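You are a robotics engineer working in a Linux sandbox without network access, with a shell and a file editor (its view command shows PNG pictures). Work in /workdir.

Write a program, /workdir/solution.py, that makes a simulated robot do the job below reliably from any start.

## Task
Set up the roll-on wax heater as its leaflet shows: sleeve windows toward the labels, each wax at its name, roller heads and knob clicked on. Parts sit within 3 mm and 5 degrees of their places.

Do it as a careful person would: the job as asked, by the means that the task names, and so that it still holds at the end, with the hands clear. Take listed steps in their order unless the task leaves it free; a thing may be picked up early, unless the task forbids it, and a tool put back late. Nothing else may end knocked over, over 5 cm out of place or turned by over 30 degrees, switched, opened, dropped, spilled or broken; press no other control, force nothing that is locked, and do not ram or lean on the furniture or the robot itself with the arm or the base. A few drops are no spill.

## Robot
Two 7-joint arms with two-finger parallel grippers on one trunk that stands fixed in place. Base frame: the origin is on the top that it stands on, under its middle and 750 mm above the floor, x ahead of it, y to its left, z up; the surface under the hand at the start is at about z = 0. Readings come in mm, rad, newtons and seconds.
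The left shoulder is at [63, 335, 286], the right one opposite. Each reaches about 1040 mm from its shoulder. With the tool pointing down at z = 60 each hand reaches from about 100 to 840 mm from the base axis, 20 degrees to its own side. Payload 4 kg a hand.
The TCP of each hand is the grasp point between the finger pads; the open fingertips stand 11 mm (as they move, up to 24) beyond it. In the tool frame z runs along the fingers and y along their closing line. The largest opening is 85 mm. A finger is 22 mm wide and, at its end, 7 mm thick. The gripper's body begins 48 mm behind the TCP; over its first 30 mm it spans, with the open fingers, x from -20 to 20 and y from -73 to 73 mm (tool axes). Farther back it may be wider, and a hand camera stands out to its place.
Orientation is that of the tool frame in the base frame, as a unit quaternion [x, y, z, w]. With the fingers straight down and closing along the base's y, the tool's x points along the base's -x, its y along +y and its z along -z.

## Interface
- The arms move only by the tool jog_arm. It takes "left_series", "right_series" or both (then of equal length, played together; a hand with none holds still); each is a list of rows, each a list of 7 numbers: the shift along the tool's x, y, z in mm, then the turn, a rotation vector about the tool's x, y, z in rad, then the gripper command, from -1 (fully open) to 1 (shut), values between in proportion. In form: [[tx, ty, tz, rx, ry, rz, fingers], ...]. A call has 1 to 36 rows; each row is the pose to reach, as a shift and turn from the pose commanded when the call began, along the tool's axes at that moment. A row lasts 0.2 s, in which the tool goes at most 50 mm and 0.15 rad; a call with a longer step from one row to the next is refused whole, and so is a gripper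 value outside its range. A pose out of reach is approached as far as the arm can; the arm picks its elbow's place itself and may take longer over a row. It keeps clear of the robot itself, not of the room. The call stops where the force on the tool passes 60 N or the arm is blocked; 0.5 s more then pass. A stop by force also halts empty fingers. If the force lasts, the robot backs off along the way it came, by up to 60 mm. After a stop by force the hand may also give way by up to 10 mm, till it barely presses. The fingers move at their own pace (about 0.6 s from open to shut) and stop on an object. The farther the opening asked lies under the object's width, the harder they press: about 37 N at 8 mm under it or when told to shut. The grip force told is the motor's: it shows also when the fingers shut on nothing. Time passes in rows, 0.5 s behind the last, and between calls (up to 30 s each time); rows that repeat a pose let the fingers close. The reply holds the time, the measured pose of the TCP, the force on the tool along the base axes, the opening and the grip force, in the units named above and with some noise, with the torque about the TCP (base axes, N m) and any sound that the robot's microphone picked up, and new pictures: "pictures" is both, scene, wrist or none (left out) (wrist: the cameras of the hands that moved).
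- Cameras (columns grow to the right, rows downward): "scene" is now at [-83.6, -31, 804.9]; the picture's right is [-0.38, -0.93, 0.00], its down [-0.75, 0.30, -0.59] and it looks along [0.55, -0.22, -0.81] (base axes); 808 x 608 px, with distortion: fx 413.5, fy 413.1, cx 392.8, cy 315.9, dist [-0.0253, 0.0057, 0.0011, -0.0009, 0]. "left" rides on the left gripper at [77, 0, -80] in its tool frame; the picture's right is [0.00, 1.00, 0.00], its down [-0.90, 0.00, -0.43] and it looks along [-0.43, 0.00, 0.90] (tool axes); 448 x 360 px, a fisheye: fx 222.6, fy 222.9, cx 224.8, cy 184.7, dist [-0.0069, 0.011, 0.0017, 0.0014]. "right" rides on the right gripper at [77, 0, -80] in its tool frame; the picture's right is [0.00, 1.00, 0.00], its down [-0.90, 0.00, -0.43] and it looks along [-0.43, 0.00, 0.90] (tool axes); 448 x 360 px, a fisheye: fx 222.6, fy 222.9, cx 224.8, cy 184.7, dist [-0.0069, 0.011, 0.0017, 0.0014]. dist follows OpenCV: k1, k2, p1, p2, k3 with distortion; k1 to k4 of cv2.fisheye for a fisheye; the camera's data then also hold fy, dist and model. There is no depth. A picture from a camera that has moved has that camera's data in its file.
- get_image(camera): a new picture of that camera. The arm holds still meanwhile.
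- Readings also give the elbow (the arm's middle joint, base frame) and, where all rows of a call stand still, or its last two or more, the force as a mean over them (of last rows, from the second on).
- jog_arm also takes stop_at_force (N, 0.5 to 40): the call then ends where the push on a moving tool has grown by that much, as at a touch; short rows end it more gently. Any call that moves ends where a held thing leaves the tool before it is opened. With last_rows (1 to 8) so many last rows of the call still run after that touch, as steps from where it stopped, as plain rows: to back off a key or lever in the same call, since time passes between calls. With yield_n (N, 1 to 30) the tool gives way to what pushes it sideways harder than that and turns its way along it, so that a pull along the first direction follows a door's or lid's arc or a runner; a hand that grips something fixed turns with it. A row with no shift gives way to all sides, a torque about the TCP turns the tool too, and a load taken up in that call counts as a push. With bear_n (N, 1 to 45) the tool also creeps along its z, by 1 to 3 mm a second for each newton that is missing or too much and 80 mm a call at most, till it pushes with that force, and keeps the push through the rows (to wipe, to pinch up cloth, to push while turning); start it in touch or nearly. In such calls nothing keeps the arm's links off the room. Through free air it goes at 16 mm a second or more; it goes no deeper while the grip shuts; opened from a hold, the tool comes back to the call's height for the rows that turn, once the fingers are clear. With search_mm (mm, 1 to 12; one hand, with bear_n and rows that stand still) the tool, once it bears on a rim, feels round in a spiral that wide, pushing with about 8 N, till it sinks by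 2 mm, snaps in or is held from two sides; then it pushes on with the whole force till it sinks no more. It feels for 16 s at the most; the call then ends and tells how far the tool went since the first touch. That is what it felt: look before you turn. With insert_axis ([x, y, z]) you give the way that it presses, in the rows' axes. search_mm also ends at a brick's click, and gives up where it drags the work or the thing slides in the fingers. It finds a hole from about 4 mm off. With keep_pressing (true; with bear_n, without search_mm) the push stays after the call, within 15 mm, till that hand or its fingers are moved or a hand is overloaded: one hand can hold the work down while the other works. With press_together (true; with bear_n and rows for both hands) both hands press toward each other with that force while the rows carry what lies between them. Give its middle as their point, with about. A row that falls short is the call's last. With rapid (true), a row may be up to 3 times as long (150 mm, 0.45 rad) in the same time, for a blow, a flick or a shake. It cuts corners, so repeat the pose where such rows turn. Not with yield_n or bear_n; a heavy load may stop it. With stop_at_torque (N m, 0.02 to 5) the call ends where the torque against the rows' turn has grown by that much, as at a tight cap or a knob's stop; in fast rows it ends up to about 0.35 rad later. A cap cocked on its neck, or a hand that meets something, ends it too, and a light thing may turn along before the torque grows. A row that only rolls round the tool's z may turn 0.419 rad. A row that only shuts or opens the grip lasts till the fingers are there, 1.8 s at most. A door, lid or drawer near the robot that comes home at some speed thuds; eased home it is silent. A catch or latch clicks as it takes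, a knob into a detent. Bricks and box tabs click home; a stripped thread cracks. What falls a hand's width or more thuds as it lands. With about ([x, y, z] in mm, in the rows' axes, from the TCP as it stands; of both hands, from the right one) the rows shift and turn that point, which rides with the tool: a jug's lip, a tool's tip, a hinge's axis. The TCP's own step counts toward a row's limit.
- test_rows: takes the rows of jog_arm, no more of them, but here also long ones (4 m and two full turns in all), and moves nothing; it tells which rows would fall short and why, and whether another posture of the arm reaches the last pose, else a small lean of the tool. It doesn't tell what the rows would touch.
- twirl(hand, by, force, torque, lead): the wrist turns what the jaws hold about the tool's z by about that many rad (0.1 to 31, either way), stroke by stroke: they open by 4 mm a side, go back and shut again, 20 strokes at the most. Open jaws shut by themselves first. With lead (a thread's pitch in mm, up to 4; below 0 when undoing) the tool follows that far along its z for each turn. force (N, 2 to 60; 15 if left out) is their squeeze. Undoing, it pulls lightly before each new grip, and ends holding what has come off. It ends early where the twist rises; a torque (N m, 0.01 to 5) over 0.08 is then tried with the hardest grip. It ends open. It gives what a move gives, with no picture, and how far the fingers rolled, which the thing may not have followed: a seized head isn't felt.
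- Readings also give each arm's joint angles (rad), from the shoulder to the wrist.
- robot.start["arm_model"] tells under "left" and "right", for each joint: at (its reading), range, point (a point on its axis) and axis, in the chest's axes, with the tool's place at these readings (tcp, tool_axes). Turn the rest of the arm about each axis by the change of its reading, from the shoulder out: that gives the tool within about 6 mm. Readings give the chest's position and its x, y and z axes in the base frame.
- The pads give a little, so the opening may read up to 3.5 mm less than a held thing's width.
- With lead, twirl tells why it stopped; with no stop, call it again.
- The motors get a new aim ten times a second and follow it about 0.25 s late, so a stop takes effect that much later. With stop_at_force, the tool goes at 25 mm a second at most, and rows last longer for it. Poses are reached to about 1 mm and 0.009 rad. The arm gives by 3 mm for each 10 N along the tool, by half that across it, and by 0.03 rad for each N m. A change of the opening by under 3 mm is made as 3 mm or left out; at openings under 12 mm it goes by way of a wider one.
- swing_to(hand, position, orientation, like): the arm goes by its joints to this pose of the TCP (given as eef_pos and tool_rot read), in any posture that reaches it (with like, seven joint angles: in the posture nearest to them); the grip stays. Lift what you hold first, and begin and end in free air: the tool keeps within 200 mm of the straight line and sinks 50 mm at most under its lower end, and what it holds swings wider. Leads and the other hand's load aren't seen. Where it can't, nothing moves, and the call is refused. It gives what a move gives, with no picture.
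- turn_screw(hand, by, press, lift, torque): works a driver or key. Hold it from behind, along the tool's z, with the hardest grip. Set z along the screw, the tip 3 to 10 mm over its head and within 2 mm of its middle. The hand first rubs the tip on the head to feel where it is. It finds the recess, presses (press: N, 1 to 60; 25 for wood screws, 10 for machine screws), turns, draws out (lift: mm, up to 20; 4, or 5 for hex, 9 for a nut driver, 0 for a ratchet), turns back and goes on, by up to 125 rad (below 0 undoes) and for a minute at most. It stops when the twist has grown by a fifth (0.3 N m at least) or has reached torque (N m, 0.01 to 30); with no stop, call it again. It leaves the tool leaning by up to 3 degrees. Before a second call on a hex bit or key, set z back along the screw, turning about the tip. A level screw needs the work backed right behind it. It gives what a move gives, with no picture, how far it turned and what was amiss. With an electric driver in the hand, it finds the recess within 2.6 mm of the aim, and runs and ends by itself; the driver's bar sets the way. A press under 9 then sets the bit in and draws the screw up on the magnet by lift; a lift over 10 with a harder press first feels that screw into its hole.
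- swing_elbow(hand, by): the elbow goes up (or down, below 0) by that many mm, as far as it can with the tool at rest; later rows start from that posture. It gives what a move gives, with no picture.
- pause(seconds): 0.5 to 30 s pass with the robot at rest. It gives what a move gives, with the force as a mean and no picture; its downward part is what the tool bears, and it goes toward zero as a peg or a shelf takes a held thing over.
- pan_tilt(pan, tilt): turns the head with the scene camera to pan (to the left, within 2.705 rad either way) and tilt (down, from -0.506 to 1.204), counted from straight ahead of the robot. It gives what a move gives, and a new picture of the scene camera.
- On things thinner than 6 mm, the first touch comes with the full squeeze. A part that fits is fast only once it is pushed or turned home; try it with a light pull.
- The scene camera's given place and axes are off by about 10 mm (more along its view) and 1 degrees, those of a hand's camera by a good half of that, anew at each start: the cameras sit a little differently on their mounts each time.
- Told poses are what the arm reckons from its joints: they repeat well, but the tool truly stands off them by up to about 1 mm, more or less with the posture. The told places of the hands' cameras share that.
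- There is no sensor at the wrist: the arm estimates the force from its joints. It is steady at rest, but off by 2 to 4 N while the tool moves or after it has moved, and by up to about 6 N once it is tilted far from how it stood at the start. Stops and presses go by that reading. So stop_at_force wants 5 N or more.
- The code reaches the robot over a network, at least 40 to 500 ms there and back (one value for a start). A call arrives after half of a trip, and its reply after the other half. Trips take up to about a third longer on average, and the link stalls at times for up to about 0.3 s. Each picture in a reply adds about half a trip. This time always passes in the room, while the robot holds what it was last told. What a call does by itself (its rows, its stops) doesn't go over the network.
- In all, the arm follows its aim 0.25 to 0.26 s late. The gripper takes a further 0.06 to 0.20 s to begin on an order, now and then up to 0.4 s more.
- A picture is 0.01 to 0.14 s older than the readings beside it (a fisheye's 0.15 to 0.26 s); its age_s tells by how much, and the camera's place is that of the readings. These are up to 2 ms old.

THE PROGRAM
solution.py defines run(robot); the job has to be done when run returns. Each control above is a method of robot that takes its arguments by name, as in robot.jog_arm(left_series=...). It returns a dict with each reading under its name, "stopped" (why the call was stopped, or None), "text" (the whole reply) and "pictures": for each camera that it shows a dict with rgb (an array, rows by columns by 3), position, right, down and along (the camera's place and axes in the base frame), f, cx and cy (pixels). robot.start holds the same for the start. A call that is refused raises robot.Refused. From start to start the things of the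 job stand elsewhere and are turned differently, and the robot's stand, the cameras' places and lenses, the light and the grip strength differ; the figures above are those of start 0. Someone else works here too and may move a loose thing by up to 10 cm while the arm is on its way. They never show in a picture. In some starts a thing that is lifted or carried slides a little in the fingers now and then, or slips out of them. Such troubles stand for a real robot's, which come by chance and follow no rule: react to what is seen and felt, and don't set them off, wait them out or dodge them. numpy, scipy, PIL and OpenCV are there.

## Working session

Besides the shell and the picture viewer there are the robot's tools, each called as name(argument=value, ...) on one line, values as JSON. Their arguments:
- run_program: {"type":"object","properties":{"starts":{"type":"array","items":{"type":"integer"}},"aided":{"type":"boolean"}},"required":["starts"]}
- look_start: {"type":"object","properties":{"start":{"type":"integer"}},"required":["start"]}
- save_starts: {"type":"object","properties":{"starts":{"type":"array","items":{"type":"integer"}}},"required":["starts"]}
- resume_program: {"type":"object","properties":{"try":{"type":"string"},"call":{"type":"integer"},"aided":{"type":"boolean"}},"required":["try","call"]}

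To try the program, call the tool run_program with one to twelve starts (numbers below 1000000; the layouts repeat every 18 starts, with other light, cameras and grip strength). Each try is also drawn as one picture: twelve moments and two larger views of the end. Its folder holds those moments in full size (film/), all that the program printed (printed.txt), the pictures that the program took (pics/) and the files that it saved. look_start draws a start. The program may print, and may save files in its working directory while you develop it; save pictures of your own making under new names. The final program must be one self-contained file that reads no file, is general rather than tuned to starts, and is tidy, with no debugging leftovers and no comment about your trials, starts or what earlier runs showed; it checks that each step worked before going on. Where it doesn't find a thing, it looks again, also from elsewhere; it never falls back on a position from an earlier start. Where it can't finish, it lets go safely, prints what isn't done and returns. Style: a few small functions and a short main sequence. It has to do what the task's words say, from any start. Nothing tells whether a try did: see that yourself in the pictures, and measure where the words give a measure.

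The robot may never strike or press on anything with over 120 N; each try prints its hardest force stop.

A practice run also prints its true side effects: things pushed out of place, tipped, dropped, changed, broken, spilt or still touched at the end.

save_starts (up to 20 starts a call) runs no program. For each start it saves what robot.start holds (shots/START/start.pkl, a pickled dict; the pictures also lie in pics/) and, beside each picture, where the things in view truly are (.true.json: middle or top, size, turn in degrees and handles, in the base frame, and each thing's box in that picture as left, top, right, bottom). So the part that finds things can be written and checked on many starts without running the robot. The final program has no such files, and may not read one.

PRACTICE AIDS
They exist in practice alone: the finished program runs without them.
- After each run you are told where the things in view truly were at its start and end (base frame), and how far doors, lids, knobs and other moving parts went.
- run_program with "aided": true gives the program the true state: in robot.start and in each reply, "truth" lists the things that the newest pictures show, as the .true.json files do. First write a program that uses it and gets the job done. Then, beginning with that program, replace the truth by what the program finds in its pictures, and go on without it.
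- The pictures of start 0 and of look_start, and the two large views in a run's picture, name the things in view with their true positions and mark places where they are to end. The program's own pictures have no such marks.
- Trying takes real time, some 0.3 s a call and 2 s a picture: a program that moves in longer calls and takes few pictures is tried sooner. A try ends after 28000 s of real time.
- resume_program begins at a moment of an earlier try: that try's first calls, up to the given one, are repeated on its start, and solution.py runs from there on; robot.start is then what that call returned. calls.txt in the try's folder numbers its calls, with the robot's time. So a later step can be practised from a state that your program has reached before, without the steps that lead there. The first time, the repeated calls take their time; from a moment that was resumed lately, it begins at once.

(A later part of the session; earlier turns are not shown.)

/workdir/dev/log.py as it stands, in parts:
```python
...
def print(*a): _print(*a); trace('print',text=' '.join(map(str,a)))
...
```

run_program(starts=[100,101,102,103,104,105,106,107,108,109])

```text
start 100: the program ran to its end; ended at 1435 s after 524 calls; force stops 0; side effects: none; picture: runs/025_start100/film.png
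truly, at the start (base frame, mm): heater dock middle [496.0, 281.0, 32.0], turned -135.0 degrees; heating sleeve middle [591.0, 566.0, 52.0], turned -70.0 degrees; honey roll-on cartridge middle [276.0, 63.0, 63.0], turned 1.0 degrees; roller cover middle [550.0, 501.0, 20.0], turned 12.0 degrees; heating sleeve middle [697.0, 541.0, 52.0], turned -135.0 degrees; rose roll-on cartridge middle [81.0, 165.0, 25.0], turned 145.0 degrees; roller cover middle [619.0, 470.0, 20.0], turned -135.0 degrees; heating sleeve middle [838.0, 370.0, 44.0], turned -85.0 degrees; aloe roll-on cartridge middle [210.0, -55.0, 13.0], turned 166.0 degrees; roller cover middle [668.0, 421.0, 20.0], turned -135.0 degrees; roller head middle [349.0, 267.0, 23.0], turned -134.0 degrees; roller head middle [308.0, 159.0, 23.0], turned -135.0 degrees; roller head middle [366.0, 50.0, 20.0], turned 146.0 degrees; heat knob middle [453.0, 422.0, 18.0], turned 104.0 degrees; wax heater leaflet middle [645.0, 151.0, 133.0], turned -138.0 degrees; wax board middle [467.0, 311.0, 4.0], turned -135.0 degrees
truly, at the end (base frame, mm): heater dock middle [498.0, 281.0, 32.0], turned -135.0 degrees; heating sleeve middle [578.0, 350.0, 68.0], turned -134.0 degrees; honey roll-on cartridge middle [578.0, 350.0, 89.0], turned 46.0 degrees; roller cover middle [578.0, 350.0, 160.0], turned 45.0 degrees; heating sleeve middle [518.0, 290.0, 68.0], turned -135.0 degrees; rose roll-on cartridge middle [518.0, 290.0, 89.0], turned -135.0 degrees; roller cover middle [458.0, 231.0, 160.0], turned -135.0 degrees; heating sleeve middle [458.0, 230.0, 68.0], turned -135.0 degrees; aloe roll-on cartridge middle [458.0, 231.0, 89.0], turned -135.0 degrees; roller cover middle [518.0, 290.0, 160.0], turned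 -135.0 degrees; roller head middle [458.0, 231.0, 150.0], turned 45.0 degrees; roller head middle [518.0, 290.0, 150.0], turned 45.0 degrees; roller head middle [578.0, 350.0, 151.0], turned -136.0 degrees; heat knob middle [410.0, 188.0, 54.0], turned -112.0 degrees; gel polish bottle middle [552.0, -358.0, 171.0], turned 139.0 degrees; gel polish bottle middle [599.0, -405.0, 171.0], turned 131.0 degrees
The heater is set up.

start 101: the program ran to its end; ended at 1565 s after 594 calls; force stops 0; side effects: none; picture: runs/025_start101/film.png
truly, at the start (base frame, mm): heater dock middle [390.0, -246.0, 32.0], turned -45.0 degrees; heating sleeve middle [79.0, -98.0, 52.0], turned -45.0 degrees; honey roll-on cartridge middle [682.0, -468.0, 63.0], turned 65.0 degrees; roller cover middle [175.0, -216.0, 20.0], turned 46.0 degrees; heating sleeve middle [131.0, -46.0, 52.0], turned -45.0 degrees; rose roll-on cartridge middle [432.0, -552.0, 55.0], turned 100.0 degrees; roller cover middle [199.0, -262.0, 19.0], turned 52.0 degrees; heating sleeve middle [288.0, 53.0, 44.0], turned 40.0 degrees; aloe roll-on cartridge middle [591.0, -455.0, 63.0], turned 92.0 degrees; roller cover middle [300.0, -52.0, 16.0], turned 137.0 degrees; roller head middle [378.0, -424.0, 23.0], turned 66.0 degrees; roller head middle [513.0, -435.0, 23.0], turned -45.0 degrees; roller head middle [562.0, -385.0, 23.0], turned -45.0 degrees; heat knob middle [139.0, -182.0, 18.0], turned -128.0 degrees; wax heater leaflet middle [534.0, -103.0, 133.0], turned -45.0 degrees; buffer block middle [748.0, -30.0, 13.0], turned -65.0 degrees
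truly, at the end (base frame, mm): heater dock middle [391.0, -247.0, 32.0], turned -45.0 degrees; heating sleeve middle [443.0, -286.0, 68.0], turned -45.0 degrees; honey roll-on cartridge middle [322.0, -166.0, 89.0], turned -45.0 degrees; roller cover middle [383.0, -227.0, 160.0], turned 135.0 degrees; heating sleeve middle [383.0, -227.0, 68.0], turned -45.0 degrees; rose roll-on cartridge middle [383.0, -228.0, 89.0], turned 135.0 degrees; roller cover middle [323.0, -167.0, 160.0], turned -45.0 degrees; heating sleeve middle [322.0, -166.0, 68.0], turned -45.0 degrees; aloe roll-on cartridge middle [443.0, -286.0, 89.0], turned 135.0 degrees; roller cover middle [444.0, -286.0, 160.0], turned 135.0 degrees; roller head middle [443.0, -286.0, 151.0], turned 135.0 degrees; roller head middle [322.0, -166.0, 151.0], turned 135.0 degrees; roller head middle [383.0, -228.0, 151.0], turned -45.0 degrees; heat knob middle [485.0, -334.0, 54.0], turned -135.0 degrees
honey cartridge: the honey slipped out of the fingers
aloe cover: the cover slipped out of the fingers
The heater is set up.

start 102: the program ran to its end; ended at 1075 s after 440 calls; force stops 0; side effects: none; picture: runs/025_start102/film.png
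truly, at the start (base frame, mm): heater dock middle [426.0, -211.0, 32.0], turned -45.0 degrees; heating sleeve middle [114.0, -63.0, 52.0], turned -45.0 degrees; honey roll-on cartridge middle [690.0, -446.0, 63.0], turned 111.0 degrees; roller cover middle [229.0, -52.0, 20.0], turned -41.0 degrees; heating sleeve middle [117.0, 45.0, 49.0], turned -19.0 degrees; rose roll-on cartridge middle [502.0, -622.0, 55.0], turned 78.0 degrees; roller cover middle [327.0, -264.0, 20.0], turned 4.0 degrees; heating sleeve middle [268.0, 57.0, 49.0], turned 23.0 degrees; aloe roll-on cartridge middle [426.0, -387.0, 63.0], turned -11.0 degrees; roller cover middle [286.0, -39.0, 20.0], turned -45.0 degrees; roller head middle [491.0, -443.0, 23.0], turned -99.0 degrees; roller head middle [535.0, -386.0, 23.0], turned 144.0 degrees; roller head middle [625.0, -351.0, 23.0], turned -33.0 degrees; heat knob middle [246.0, -182.0, 18.0], turned -66.0 degrees; wax heater leaflet middle [549.0, -75.0, 133.0], turned -43.0 degrees; wax board middle [396.0, -240.0, 4.0], turned -45.0 degrees
truly, at the end (base frame, mm): heater dock middle [426.0, -211.0, 32.0], turned -45.0 degrees; heating sleeve middle [418.0, -191.0, 68.0], turned -45.0 degrees; honey roll-on cartridge middle [357.0, -130.0, 89.0], turned -45.0 degrees; roller cover middle [357.0, -130.0, 160.0], turned -45.0 degrees; heating sleeve middle [477.0, -251.0, 68.0], turned -46.0 degrees; rose roll-on cartridge middle [417.0, -191.0, 89.0], turned 135.0 degrees; roller cover middle [478.0, -252.0, 160.0], turned 134.0 degrees; heating sleeve middle [357.0, -131.0, 68.0], turned -45.0 degrees; aloe roll-on cartridge middle [478.0, -251.0, 89.0], turned -46.0 degrees; roller cover middle [417.0, -190.0, 160.0],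 turned 135.0 degrees; roller head middle [357.0, -130.0, 151.0], turned 135.0 degrees; roller head middle [417.0, -191.0, 150.0], turned 135.0 degrees; roller head middle [478.0, -251.0, 150.0], turned -46.0 degrees; heat knob middle [519.0, -298.0, 54.0], turned 13.0 degrees
The heater is set up.

start 103: the program ran to its end; ended at 1204 s after 485 calls; force stops 0; side effects: none; picture: runs/025_start103/film.png
truly, at the start (base frame, mm): heater dock middle [467.0, -262.0, 32.0], turned -46.0 degrees; heating sleeve middle [162.0, -128.0, 52.0], turned -73.0 degrees; honey roll-on cartridge middle [830.0, -451.0, 13.0], turned 120.0 degrees; roller cover middle [230.0, -185.0, 20.0], turned -46.0 degrees; heating sleeve middle [229.0, -68.0, 52.0], turned 102.0 degrees; rose roll-on cartridge middle [475.0, -585.0, 55.0], turned -52.0 degrees; roller cover middle [424.0, -392.0, 20.0], turned -41.0 degrees; heating sleeve middle [395.0, 99.0, 44.0], turned 105.0 degrees; aloe roll-on cartridge middle [653.0, -488.0, 63.0], turned 4.0 degrees; roller cover middle [318.0, -107.0, 20.0], turned -36.0 degrees; roller head middle [536.0, -501.0, 23.0], turned -46.0 degrees; roller head middle [586.0, -453.0, 23.0], turned -46.0 degrees; roller head middle [636.0, -404.0, 23.0], turned -46.0 degrees; heat knob middle [379.0, -317.0, 18.0], turned -94.0 degrees; wax heater leaflet middle [614.0, -138.0, 133.0], turned -48.0 degrees; wax board middle [436.0, -291.0, 4.0], turned -46.0 degrees
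truly, at the end (base frame, mm): heater dock middle [468.0, -262.0, 32.0], turned -46.0 degrees; heating sleeve middle [519.0, -303.0, 68.0], turned -46.0 degrees; honey roll-on cartridge middle [401.0, -181.0, 89.0], turned 134.0 degrees; roller cover middle [519.0, -303.0, 160.0], turned -45.0 degrees; heating sleeve middle [401.0, -181.0, 68.0], turned -46.0 degrees; rose roll-on cartridge middle [459.0, -242.0, 89.0], turned -46.0 degrees; roller cover middle [402.0, -181.0, 160.0], turned -45.0 degrees; heating sleeve middle [459.0, -242.0, 68.0], turned -46.0 degrees; aloe roll-on cartridge middle [519.0, -303.0, 89.0], turned -46.0 degrees; roller cover middle [459.0, -242.0, 160.0], turned 134.0 degrees; roller head middle [459.0, -242.0, 151.0], turned -46.0 degrees; roller head middle [401.0, -181.0, 151.0], turned -46.0 degrees; roller head middle [519.0, -303.0, 150.0], turned -45.0 degrees; heat knob middle [560.0, -351.0, 54.0], turned 159.0 degrees
The heater is set up.

start 104: the program ran to its end; ended at 1131 s after 484 calls; force stops 0; side effects: none; picture: runs/025_start104/film.png
truly, at the start (base frame, mm): heater dock middle [496.0, 282.0, 32.0], turned -135.0 degrees; heating sleeve middle [644.0, 593.0, 52.0], turned -135.0 degrees; honey roll-on cartridge middle [247.0, 10.0, 63.0], turned -65.0 degrees; roller cover middle [621.0, 478.0, 20.0], turned 39.0 degrees; heating sleeve middle [696.0, 541.0, 52.0], turned -135.0 degrees; rose roll-on cartridge middle [157.0, 197.0, 55.0], turned -146.0 degrees; roller cover middle [405.0, 401.0, 19.0], turned 6.0 degrees; heating sleeve middle [880.0, 376.0, 44.0], turned -69.0 degrees; aloe roll-on cartridge middle [187.0, -29.0, 17.0], turned -19.0 degrees; roller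 cover middle [668.0, 421.0, 20.0], turned -135.0 degrees; roller head middle [356.0, 289.0, 23.0], turned -39.0 degrees; roller head middle [295.0, 140.0, 23.0], turned -40.0 degrees; roller head middle [367.0, 86.0, 23.0], turned 176.0 degrees; heat knob middle [491.0, 463.0, 18.0], turned 149.0 degrees; wax board middle [466.0, 311.0, 4.0], turned -135.0 degrees; wax heater leaflet middle [670.0, 170.0, 133.0], turned -142.0 degrees
truly, at the end (base frame, mm): heater dock middle [497.0, 282.0, 32.0], turned -135.0 degrees; heating sleeve middle [516.0, 290.0, 68.0], turned -135.0 degrees; honey roll-on cartridge middle [577.0, 351.0, 89.0], turned 45.0 degrees; roller cover middle [517.0, 290.0, 160.0], turned 45.0 degrees; heating sleeve middle [577.0, 351.0, 68.0], turned -135.0 degrees; rose roll-on cartridge middle [516.0, 291.0, 89.0], turned -134.0 degrees; roller cover middle [457.0, 230.0, 160.0], turned 45.0 degrees; heating sleeve middle [457.0, 230.0, 68.0], turned -135.0 degrees; aloe roll-on cartridge middle [457.0, 230.0, 89.0], turned 45.0 degrees; roller cover middle [577.0, 350.0, 160.0], turned -135.0 degrees; roller head middle [457.0, 230.0, 150.0], turned -135.0 degrees; roller head middle [577.0, 351.0, 150.0], turned 45.0 degrees; roller head middle [516.0, 291.0, 150.0], turned 45.0 degrees; heat knob middle [409.0, 189.0, 54.0], turned 12.0 degrees; gel polish bottle middle [552.0, -358.0, 171.0], turned 139.0 degrees; gel polish bottle middle [599.0, -405.0, 171.0], turned 131.0 degrees
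The heater is set up.

start 105: the program ran to its end; ended at 1245 s after 472 calls; force stops 0; side effects: none; picture: runs/025_start105/film.png
truly, at the start (base frame, mm): heater dock middle [461.0, -246.0, 32.0], turned -45.0 degrees; heating sleeve middle [136.0, -154.0, 49.0], turned 54.0 degrees; honey roll-on cartridge middle [436.0, -384.0, 63.0], turned 76.0 degrees; roller cover middle [354.0, -357.0, 18.0], turned -152.0 degrees; heating sleeve middle [173.0, -38.0, 52.0], turned -164.0 degrees; rose roll-on cartridge middle [476.0, -590.0, 55.0], turned -114.0 degrees; roller cover middle [229.0, -157.0, 20.0], turned -73.0 degrees; heating sleeve middle [296.0, 52.0, 47.0], turned 106.0 degrees; aloe roll-on cartridge middle [716.0, -526.0, 63.0], turned -18.0 degrees; roller cover middle [353.0, -73.0, 20.0], turned -155.0 degrees; roller head middle [534.0, -484.0, 23.0], turned -45.0 degrees; roller head middle [571.0, -429.0, 23.0], turned 30.0 degrees; roller head middle [689.0, -409.0, 23.0], turned 48.0 degrees; heat knob middle [251.0, -248.0, 15.0], turned -166.0 degrees; wax heater leaflet middle [604.0, -103.0, 133.0], turned -45.0 degrees; wax board middle [431.0, -276.0, 4.0], turned -45.0 degrees
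truly, at the end (base frame, mm): heater dock middle [462.0, -246.0, 32.0], turned -45.0 degrees; heating sleeve middle [513.0, -286.0, 68.0], turned -45.0 degrees; honey roll-on cartridge middle [393.0, -166.0, 89.0], turned -45.0 degrees; roller cover middle [393.0, -166.0, 160.0], turned -45.0 degrees; heating sleeve middle [393.0, -166.0, 68.0], turned -45.0 degrees; rose roll-on cartridge middle [453.0, -226.0, 89.0], turned -45.0 degrees; roller cover middle [453.0, -225.0, 160.0], turned -45.0 degrees; heating sleeve middle [453.0, -226.0, 68.0], turned -45.0 degrees; aloe roll-on cartridge middle [513.0, -286.0, 89.0], turned -45.0 degrees; roller cover middle [513.0, -286.0, 160.0], turned 135.0 degrees; roller head middle [513.0, -286.0, 150.0], turned -45.0 degrees; roller head middle [453.0, -226.0, 150.0], turned -45.0 degrees; roller head middle [393.0, -166.0, 150.0], turned -45.0 degrees; heat knob middle [555.0, -334.0, 54.0], turned 146.0 degrees
The heater is set up.

start 106: the program ran to its end; ended at 1311 s after 469 calls; force stops 0; side effects: none; picture: runs/025_start106/film.png
truly, at the start (base frame, mm): heater dock middle [508.0, -289.0, 32.0], turned 140.0 degrees; heating sleeve middle [193.0, -151.0, 52.0], turned 153.0 degrees; honey roll-on cartridge middle [755.0, -373.0, 15.0], turned -11.0 degrees; roller cover middle [258.0, -209.0, 20.0], turned -45.0 degrees; heating sleeve middle [237.0, -81.0, 52.0], turned -45.0 degrees; rose roll-on cartridge middle [519.0, -598.0, 55.0], turned -103.0 degrees; roller cover middle [392.0, -341.0, 20.0], turned 77.0 degrees; heating sleeve middle [350.0, 119.0, 44.0], turned 27.0 degrees; aloe roll-on cartridge middle [798.0, -514.0, 63.0], turned 34.0 degrees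; roller cover middle [375.0, -100.0, 20.0], turned -163.0 degrees; roller head middle [537.0, -491.0, 23.0], turned -138.0 degrees; roller head middle [634.0, -498.0, 23.0], turned -136.0 degrees; roller head middle [668.0, -421.0, 23.0], turned -45.0 degrees; heat knob middle [315.0, -238.0, 18.0], turned -118.0 degrees; wax heater leaflet middle [640.0, -138.0, 133.0], turned -45.0 degrees; wax board middle [467.0, -311.0, 4.0], turned -45.0 degrees
truly, at the end (base frame, mm): heater dock middle [510.0, -289.0, 32.0], turned 140.0 degrees; heating sleeve middle [455.0, -253.0, 68.0], turned 140.0 degrees; honey roll-on cartridge middle [585.0, -363.0, 89.0], turned -40.0 degrees; roller cover middle [455.0, -253.0, 160.0], turned 139.0 degrees; heating sleeve middle [585.0, -362.0, 68.0], turned 140.0 degrees; rose roll-on cartridge middle [521.0, -308.0, 89.0], turned -40.0 degrees; roller cover middle [585.0, -363.0, 160.0], turned 140.0 degrees; heating sleeve middle [521.0, -308.0, 68.0], turned 140.0 degrees; aloe roll-on cartridge middle [455.0, -253.0, 89.0], turned -40.0 degrees; roller cover middle [521.0, -308.0, 160.0], turned 140.0 degrees; roller head middle [521.0, -308.0, 150.0], turned -40.0 degrees; roller head middle [455.0, -253.0, 151.0], turned 140.0 degrees; roller head middle [585.0, -363.0, 151.0], turned -40.0 degrees; heat knob middle [409.0, -210.0, 54.0], turned -28.0 degrees
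The heater is set up.

start 107: the program ran to its end; ended at 1590 s after 587 calls; force stops 0; side effects: none; picture: runs/025_start107/film.png
truly, at the start (base frame, mm): heater dock middle [496.0, -281.0, 32.0], turned -45.0 degrees; heating sleeve middle [249.0, -144.0, 52.0], turned 135.0 degrees; honey roll-on cartridge middle [738.0, -456.0, 63.0], turned 140.0 degrees; roller cover middle [272.0, -75.0, 20.0], turned 63.0 degrees; heating sleeve middle [190.0, -21.0, 49.0], turned 122.0 degrees; rose roll-on cartridge middle [459.0, -677.0, 55.0], turned 93.0 degrees; roller cover middle [371.0, -336.0, 20.0], turned -148.0 degrees; heating sleeve middle [437.0, 91.0, 44.0], turned -118.0 degrees; aloe roll-on cartridge middle [729.0, -534.0, 63.0], turned -148.0 degrees; roller cover middle [357.0, -110.0, 20.0], turned -45.0 degrees; roller head middle [530.0, -489.0, 23.0], turned -142.0 degrees; roller head middle [619.0, -470.0, 23.0], turned -45.0 degrees; roller head middle [668.0, -421.0, 23.0], turned -45.0 degrees; heat knob middle [336.0, -265.0, 18.0], turned -45.0 degrees; wax board middle [467.0, -311.0, 4.0], turned -45.0 degrees; wax heater leaflet middle [679.0, -185.0, 133.0], turned -43.0 degrees
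truly, at the end (base frame, mm): heater dock middle [498.0, -282.0, 32.0], turned -45.0 degrees; heating sleeve middle [430.0, -202.0, 68.0], turned -45.0 degrees; honey roll-on cartridge middle [430.0, -201.0, 89.0], turned 135.0 degrees; roller cover middle [430.0, -202.0, 160.0], turned -44.0 degrees; heating sleeve middle [549.0, -322.0, 68.0], turned -45.0 degrees; rose roll-on cartridge middle [489.0, -262.0, 89.0], turned 135.0 degrees; roller cover middle [549.0, -322.0, 160.0], turned 135.0 degrees; heating sleeve middle [489.0, -262.0, 68.0], turned -45.0 degrees; aloe roll-on cartridge middle [549.0, -322.0, 89.0], turned -45.0 degrees; roller cover middle [489.0, -261.0, 160.0], turned 135.0 degrees; roller head middle [430.0, -201.0, 151.0], turned 135.0 degrees; roller head middle [489.0, -262.0, 151.0], turned -45.0 degrees; roller head middle [549.0, -322.0, 150.0], turned -46.0 degrees; heat knob middle [591.0, -369.0, 54.0], turned 118.0 degrees
knob: the knob slipped out of the fingers
aloe cartridge: the aloe slipped out of the fingers
aloe cartridge: the aloe slipped out of the fingers
rose roller head: the head slipped out of the fingers
honey cover: the cover is not where it was
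The heater is set up.

start 108: the program ran to its end; ended at 1324 s after 541 calls; force stops 0; side effects: none; picture: runs/025_start108/film.png
truly, at the start (base frame, mm): heater dock middle [496.0, -281.0, 32.0], turned -45.0 degrees; heating sleeve middle [187.0, -156.0, 52.0], turned 122.0 degrees; honey roll-on cartridge middle [505.0, -488.0, 63.0], turned -19.0 degrees; roller cover middle [325.0, -254.0, 20.0], turned 103.0 degrees; heating sleeve middle [237.0, -81.0, 52.0], turned -45.0 degrees; rose roll-on cartridge middle [760.0, -655.0, 13.0], turned -91.0 degrees; roller cover middle [272.0, -185.0, 20.0], turned -62.0 degrees; heating sleeve middle [269.0, 6.0, 52.0], turned -165.0 degrees; aloe roll-on cartridge middle [368.0, -451.0, 13.0], turned -84.0 degrees; roller cover middle [347.0, -131.0, 20.0], turned -16.0 degrees; roller head middle [562.0, -540.0, 23.0], turned -55.0 degrees; roller head middle [642.0, -492.0, 23.0], turned -63.0 degrees; roller head middle [689.0, -437.0, 23.0], turned -79.0 degrees; heat knob middle [392.0, -288.0, 18.0], turned 68.0 degrees; wax heater leaflet middle [571.0, -106.0, 133.0], turned -46.0 degrees; wax board middle [467.0, -311.0, 4.0], turned -45.0 degrees
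truly, at the end (base frame, mm): heater dock middle [497.0, -281.0, 32.0], turned -45.0 degrees; heating sleeve middle [548.0, -322.0, 68.0], turned -45.0 degrees; honey roll-on cartridge middle [429.0, -201.0, 89.0], turned -45.0 degrees; roller cover middle [548.0, -321.0, 160.0], turned 135.0 degrees; heating sleeve middle [488.0, -262.0, 68.0], turned -45.0 degrees; rose roll-on cartridge middle [488.0, -262.0, 89.0], turned -45.0 degrees; roller cover middle [488.0, -261.0, 160.0], turned -45.0 degrees; heating sleeve middle [429.0, -201.0, 68.0], turned -45.0 degrees; aloe roll-on cartridge middle [548.0, -321.0, 89.0], turned 135.0 degrees; roller cover middle [429.0, -201.0, 160.0], turned 136.0 degrees; roller head middle [429.0, -201.0, 151.0], turned -45.0 degrees; roller head middle [488.0, -262.0, 151.0], turned -45.0 degrees; roller head middle [548.0, -321.0, 150.0], turned -45.0 degrees; heat knob middle [590.0, -369.0, 54.0], turned -39.0 degrees
rose cartridge: the rose slipped out of the fingers
The heater is set up.

start 109: the program ran to its end; ended at 1075 s after 451 calls; force stops 0; side effects: none; picture: runs/025_start109/film.png
truly, at the start (base frame, mm): heater dock middle [428.0, -215.0, 32.0], turned -46.0 degrees; heating sleeve middle [55.0, -162.0, 44.0], turned -24.0 degrees; honey roll-on cartridge middle [687.0, -399.0, 63.0], turned 122.0 degrees; roller cover middle [190.0, -140.0, 20.0], turned -46.0 degrees; heating sleeve middle [199.0, -47.0, 52.0], turned 54.0 degrees; rose roll-on cartridge middle [611.0, -529.0, 63.0], turned -78.0 degrees; roller cover middle [263.0, -100.0, 20.0], turned -129.0 degrees; heating sleeve middle [219.0, 61.0, 52.0], turned -168.0 degrees; aloe roll-on cartridge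 middle [352.0, -427.0, 17.0], turned 159.0 degrees; roller cover middle [290.0, -42.0, 20.0], turned -46.0 degrees; roller head middle [474.0, -403.0, 23.0], turned -43.0 degrees; roller head middle [548.0, -406.0, 23.0], turned -46.0 degrees; roller head middle [598.0, -357.0, 23.0], turned -46.0 degrees; heat knob middle [312.0, -275.0, 18.0], turned -15.0 degrees; wax heater leaflet middle [514.0, -26.0, 133.0], turned -49.0 degrees; wax board middle [398.0, -245.0, 4.0], turned -46.0 degrees
truly, at the end (base frame, mm): heater dock middle [429.0, -215.0, 32.0], turned -46.0 degrees; heating sleeve middle [480.0, -256.0, 68.0], turned -46.0 degrees; honey roll-on cartridge middle [360.0, -135.0, 89.0], turned -45.0 degrees; roller cover middle [421.0, -196.0, 160.0], turned -45.0 degrees; heating sleeve middle [360.0, -135.0, 68.0], turned -46.0 degrees; rose roll-on cartridge middle [421.0, -196.0, 89.0], turned -45.0 degrees; roller cover middle [480.0, -256.0, 160.0], turned 135.0 degrees; heating sleeve middle [421.0, -196.0, 68.0], turned -46.0 degrees; aloe roll-on cartridge middle [479.0, -256.0, 89.0], turned -46.0 degrees; roller cover middle [360.0, -134.0, 160.0], turned -46.0 degrees; roller head middle [479.0, -256.0, 150.0], turned -45.0 degrees; roller head middle [421.0, -196.0, 151.0], turned -45.0 degrees; roller head middle [360.0, -135.0, 151.0], turned 134.0 degrees; heat knob middle [521.0, -304.0, 54.0], turned -142.0 degrees
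The heater is set up.
```

```bash
cd /workdir && rm -rf tmp/src_025 && cp -r src tmp/src_025 && cp solution.py tmp/solution_025.py && md5sum solution.py && ls runs/025_start107 runs/025_start107/film | head -40 && cat runs/025_start107/printed.txt
```

```text
0751e31481e97913b12e50ecda7d99d5  solution.py
runs/025_start107:
calls.txt
film
film.png
pics
printed.txt
solution.py

runs/025_start107/film:
00_0s.png
01_51s.png
02_102s.png
03_174s.png
04_254s.png
05_359s.png
06_564s.png
07_789s.png
08_1029s.png
09_1210s.png
10_1422s.png
11_1590s.png
knob: the knob slipped out of the fingers
aloe cartridge: the aloe slipped out of the fingers
aloe cartridge: the aloe slipped out of the fingers
rose roller head: the head slipped out of the fingers
honey cover: the cover is not where it was
The heater is set up.
```

View /workdir/runs/025_start107/film.png

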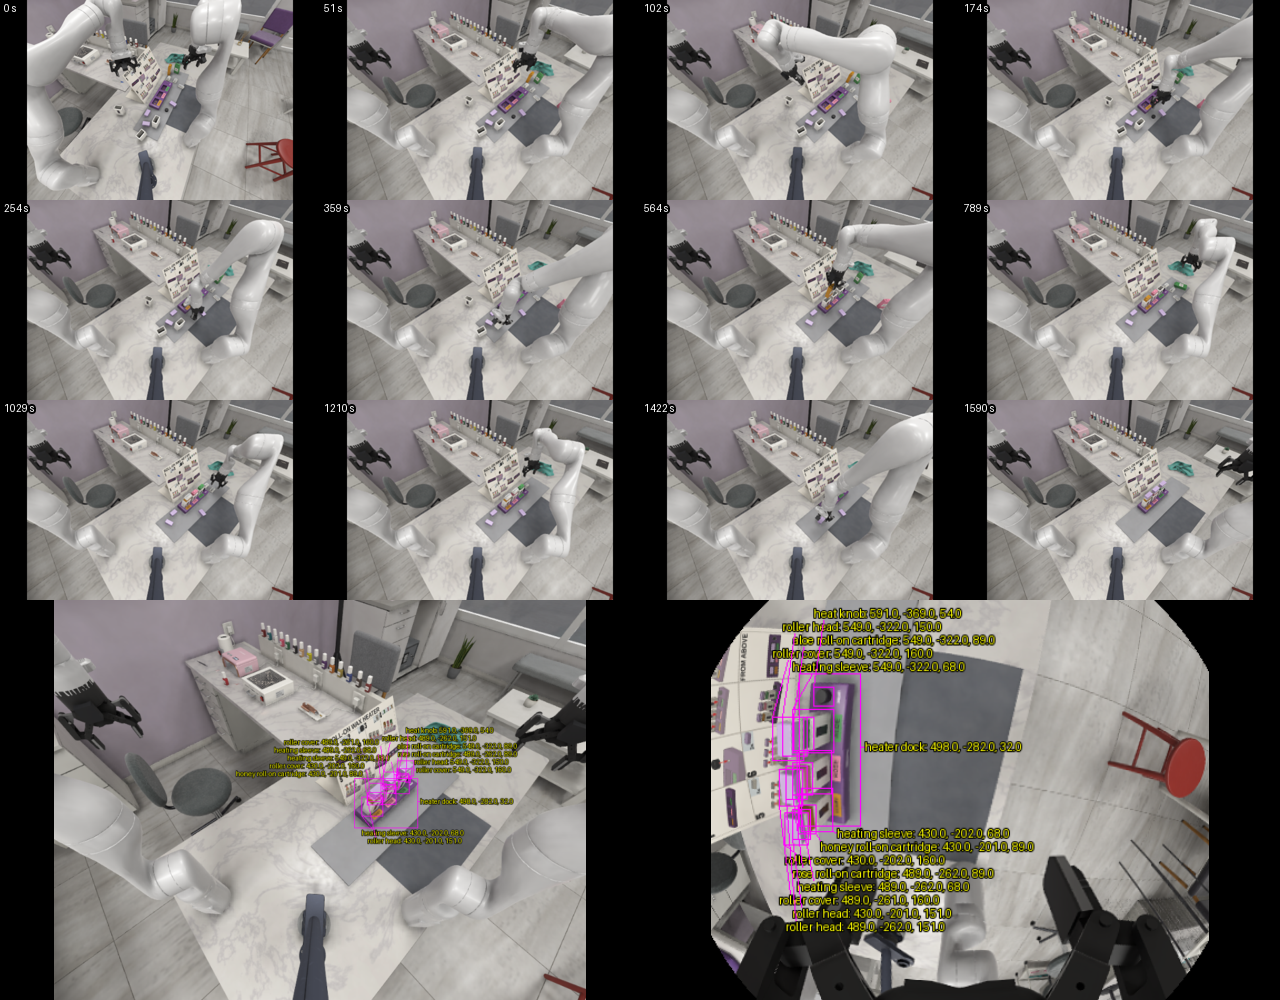

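```bash
cd /workdir && grep -n "POCKETS" src/*.py | head -2 && cat > dev/measure.py <<'E'
# rows: start | dock x y yaw | knob x y z | then 12 parts: kind x y z yaw
import sys,numpy as np
H={'s':68,'ho':89,'ro':89,'al':89,'h':150.5,'c':160}; P={'ho':-105,'ro':-20,'al':65}
for line in open(sys.argv[1]):
    name,dock,knob,*parts=[p.split() for p in line.split('|')]
    x,y,a=map(float,dock); R=np.array([[np.cos(np.radians(a)),np.sin(np.radians(a))],[-np.sin(np.radians(a)),np.cos(np.radians(a))]])
    k=np.array(knob,float); worst=np.hypot(np.linalg.norm(R@(k[:2]-(x,y))-(128,4)),k[2]-53.5); turn=0; seen=set()
    for kind,*v in parts:
        px,py,pz,pa=map(float,v); q=R@(px-x,py-y); slot=P.get(kind) or min(P.values(),key=lambda s:abs(s-q[0]))
        seen.add((H[kind],slot)); per=360 if kind=='s' else 180
        worst=max(worst,np.linalg.norm([q[0]-slot,q[1]-8,pz-H[kind]])); turn=max(turn,abs((pa-a+per/2)%per-per/2))
    print(name[0],'places filled',len(seen)+1,'worst %.1f mm, %.0f deg'%(worst,turn))
E
cat > tmp/end_025.txt <<'E'
100|498 281 -135|410 188 54|s 578 350 68 -134|ho 578 350 89 46|c 578 350 160 45|s 518 290 68 -135|ro 518 290 89 -135|c 458 231 160 -135|s 458 230 68 -135|al 458 231 89 -135|c 518 290 160 -135|h 458 231 150 45|h 518 290 150 45|h 578 350 151 -136
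101|391 -247 -45|485 -334 54|s 443 -286 68 -45|ho 322 -166 89 -45|c 383 -227 160 135|s 383 -227 68 -45|ro 383 -228 89 135|c 323 -167 160 -45|s 322 -166 68 -45|al 443 -286 89 135|c 444 -286 160 135|h 443 -286 151 135|h 322 -166 151 135|h 383 -228 151 -45
102|426 -211 -45|519 -298 54|s 418 -191 68 -45|ho 357 -130 89 -45|c 357 -130 160 -45|s 477 -251 68 -46|ro 417 -191 89 135|c 478 -252 160 134|s 357 -131 68 -45|al 478 -251 89 -46|c 417 -190 160 135|h 357 -130 151 135|h 417 -191 150 135|h 478 -251 150 -46
103|468 -262 -46|560 -351 54|s 519 -303 68 -46|ho 401 -181 89 134|c 519 -303 160 -45|s 401 -181 68 -46|ro 459 -242 89 -46|c 402 -181 160 -45|s 459 -242 68 -46|al 519 -303 89 -46|c 459 -242 160 134|h 459 -242 151 -46|h 401 -181 151 -46|h 519 -303 150 -45
104|497 282 -135|409 189 54|s 516 290 68 -135|ho 577 351 89 45|c 517 290 160 45|s 577 351 68 -135|ro 516 291 89 -134|c 457 230 160 45|s 457 230 68 -135|al 457 230 89 45|c 577 350 160 -135|h 457 230 150 -135|h 577 351 150 45|h 516 291 150 45
105|462 -246 -45|555 -334 54|s 513 -286 68 -45|ho 393 -166 89 -45|c 393 -166 160 -45|s 393 -166 68 -45|ro 453 -226 89 -45|c 453 -225 160 -45|s 453 -226 68 -45|al 513 -286 89 -45|c 513 -286 160 135|h 513 -286 150 -45|h 453 -226 150 -45|h 393 -166 150 -45
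106|510 -289 140|409 -210 54|s 455 -253 68 140|ho 585 -363 89 -40|c 455 -253 160 139|s 585 -362 68 140|ro 521 -308 89 -40|c 585 -363 160 140|s 521 -308 68 140|al 455 -253 89 -40|c 521 -308 160 140|h 521 -308 150 -40|h 455 -253 151 140|h 585 -363 151 -40
107|498 -282 -45|591 -369 54|s 430 -202 68 -45|ho 430 -201 89 135|c 430 -202 160 -44|s 549 -322 68 -45|ro 489 -262 89 135|c 549 -322 160 135|s 489 -262 68 -45|al 549 -322 89 -45|c 489 -261 160 135|h 430 -201 151 135|h 489 -262 151 -45|h 549 -322 150 -46
108|497 -281 -45|590 -369 54|s 548 -322 68 -45|ho 429 -201 89 -45|c 548 -321 160 135|s 488 -262 68 -45|ro 488 -262 89 -45|c 488 -261 160 -45|s 429 -201 68 -45|al 548 -321 89 135|c 429 -201 160 136|h 429 -201 151 -45|h 488 -262 151 -45|h 548 -321 150 -45
109|429 -215 -46|521 -304 54|s 480 -256 68 -46|ho 360 -135 89 -45|c 421 -196 160 -45|s 360 -135 68 -46|ro 421 -196 89 -45|c 480 -256 160 135|s 421 -196 68 -46|al 479 -256 89 -46|c 360 -134 160 -46|h 479 -256 150 -45|h 421 -196 151 -45|h 360 -135 151 134
E
python3 dev/measure.py tmp/end_025.txt
```

```text
src/b_shapes.py:9:POCKETS = (-105, -20, 65)               # along the dock; the labels lie before them
src/b_shapes.py:84:                  *(prism(rectangle(63, 39, x, 8), 36, 36, "dark") for x in POCKETS),
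100 places filled 13 worst 1.7 mm, 1 deg
101 places filled 13 worst 1.9 mm, 0 deg
102 places filled 13 worst 1.3 mm, 1 deg
103 places filled 13 worst 1.2 mm, 1 deg
104 places filled 13 worst 1.1 mm, 1 deg
105 places filled 13 worst 1.3 mm, 0 deg
106 places filled 13 worst 1.0 mm, 1 deg
107 places filled 13 worst 1.3 mm, 1 deg
108 places filled 13 worst 1.1 mm, 1 deg
109 places filled 13 worst 2.2 mm, 1 deg
```

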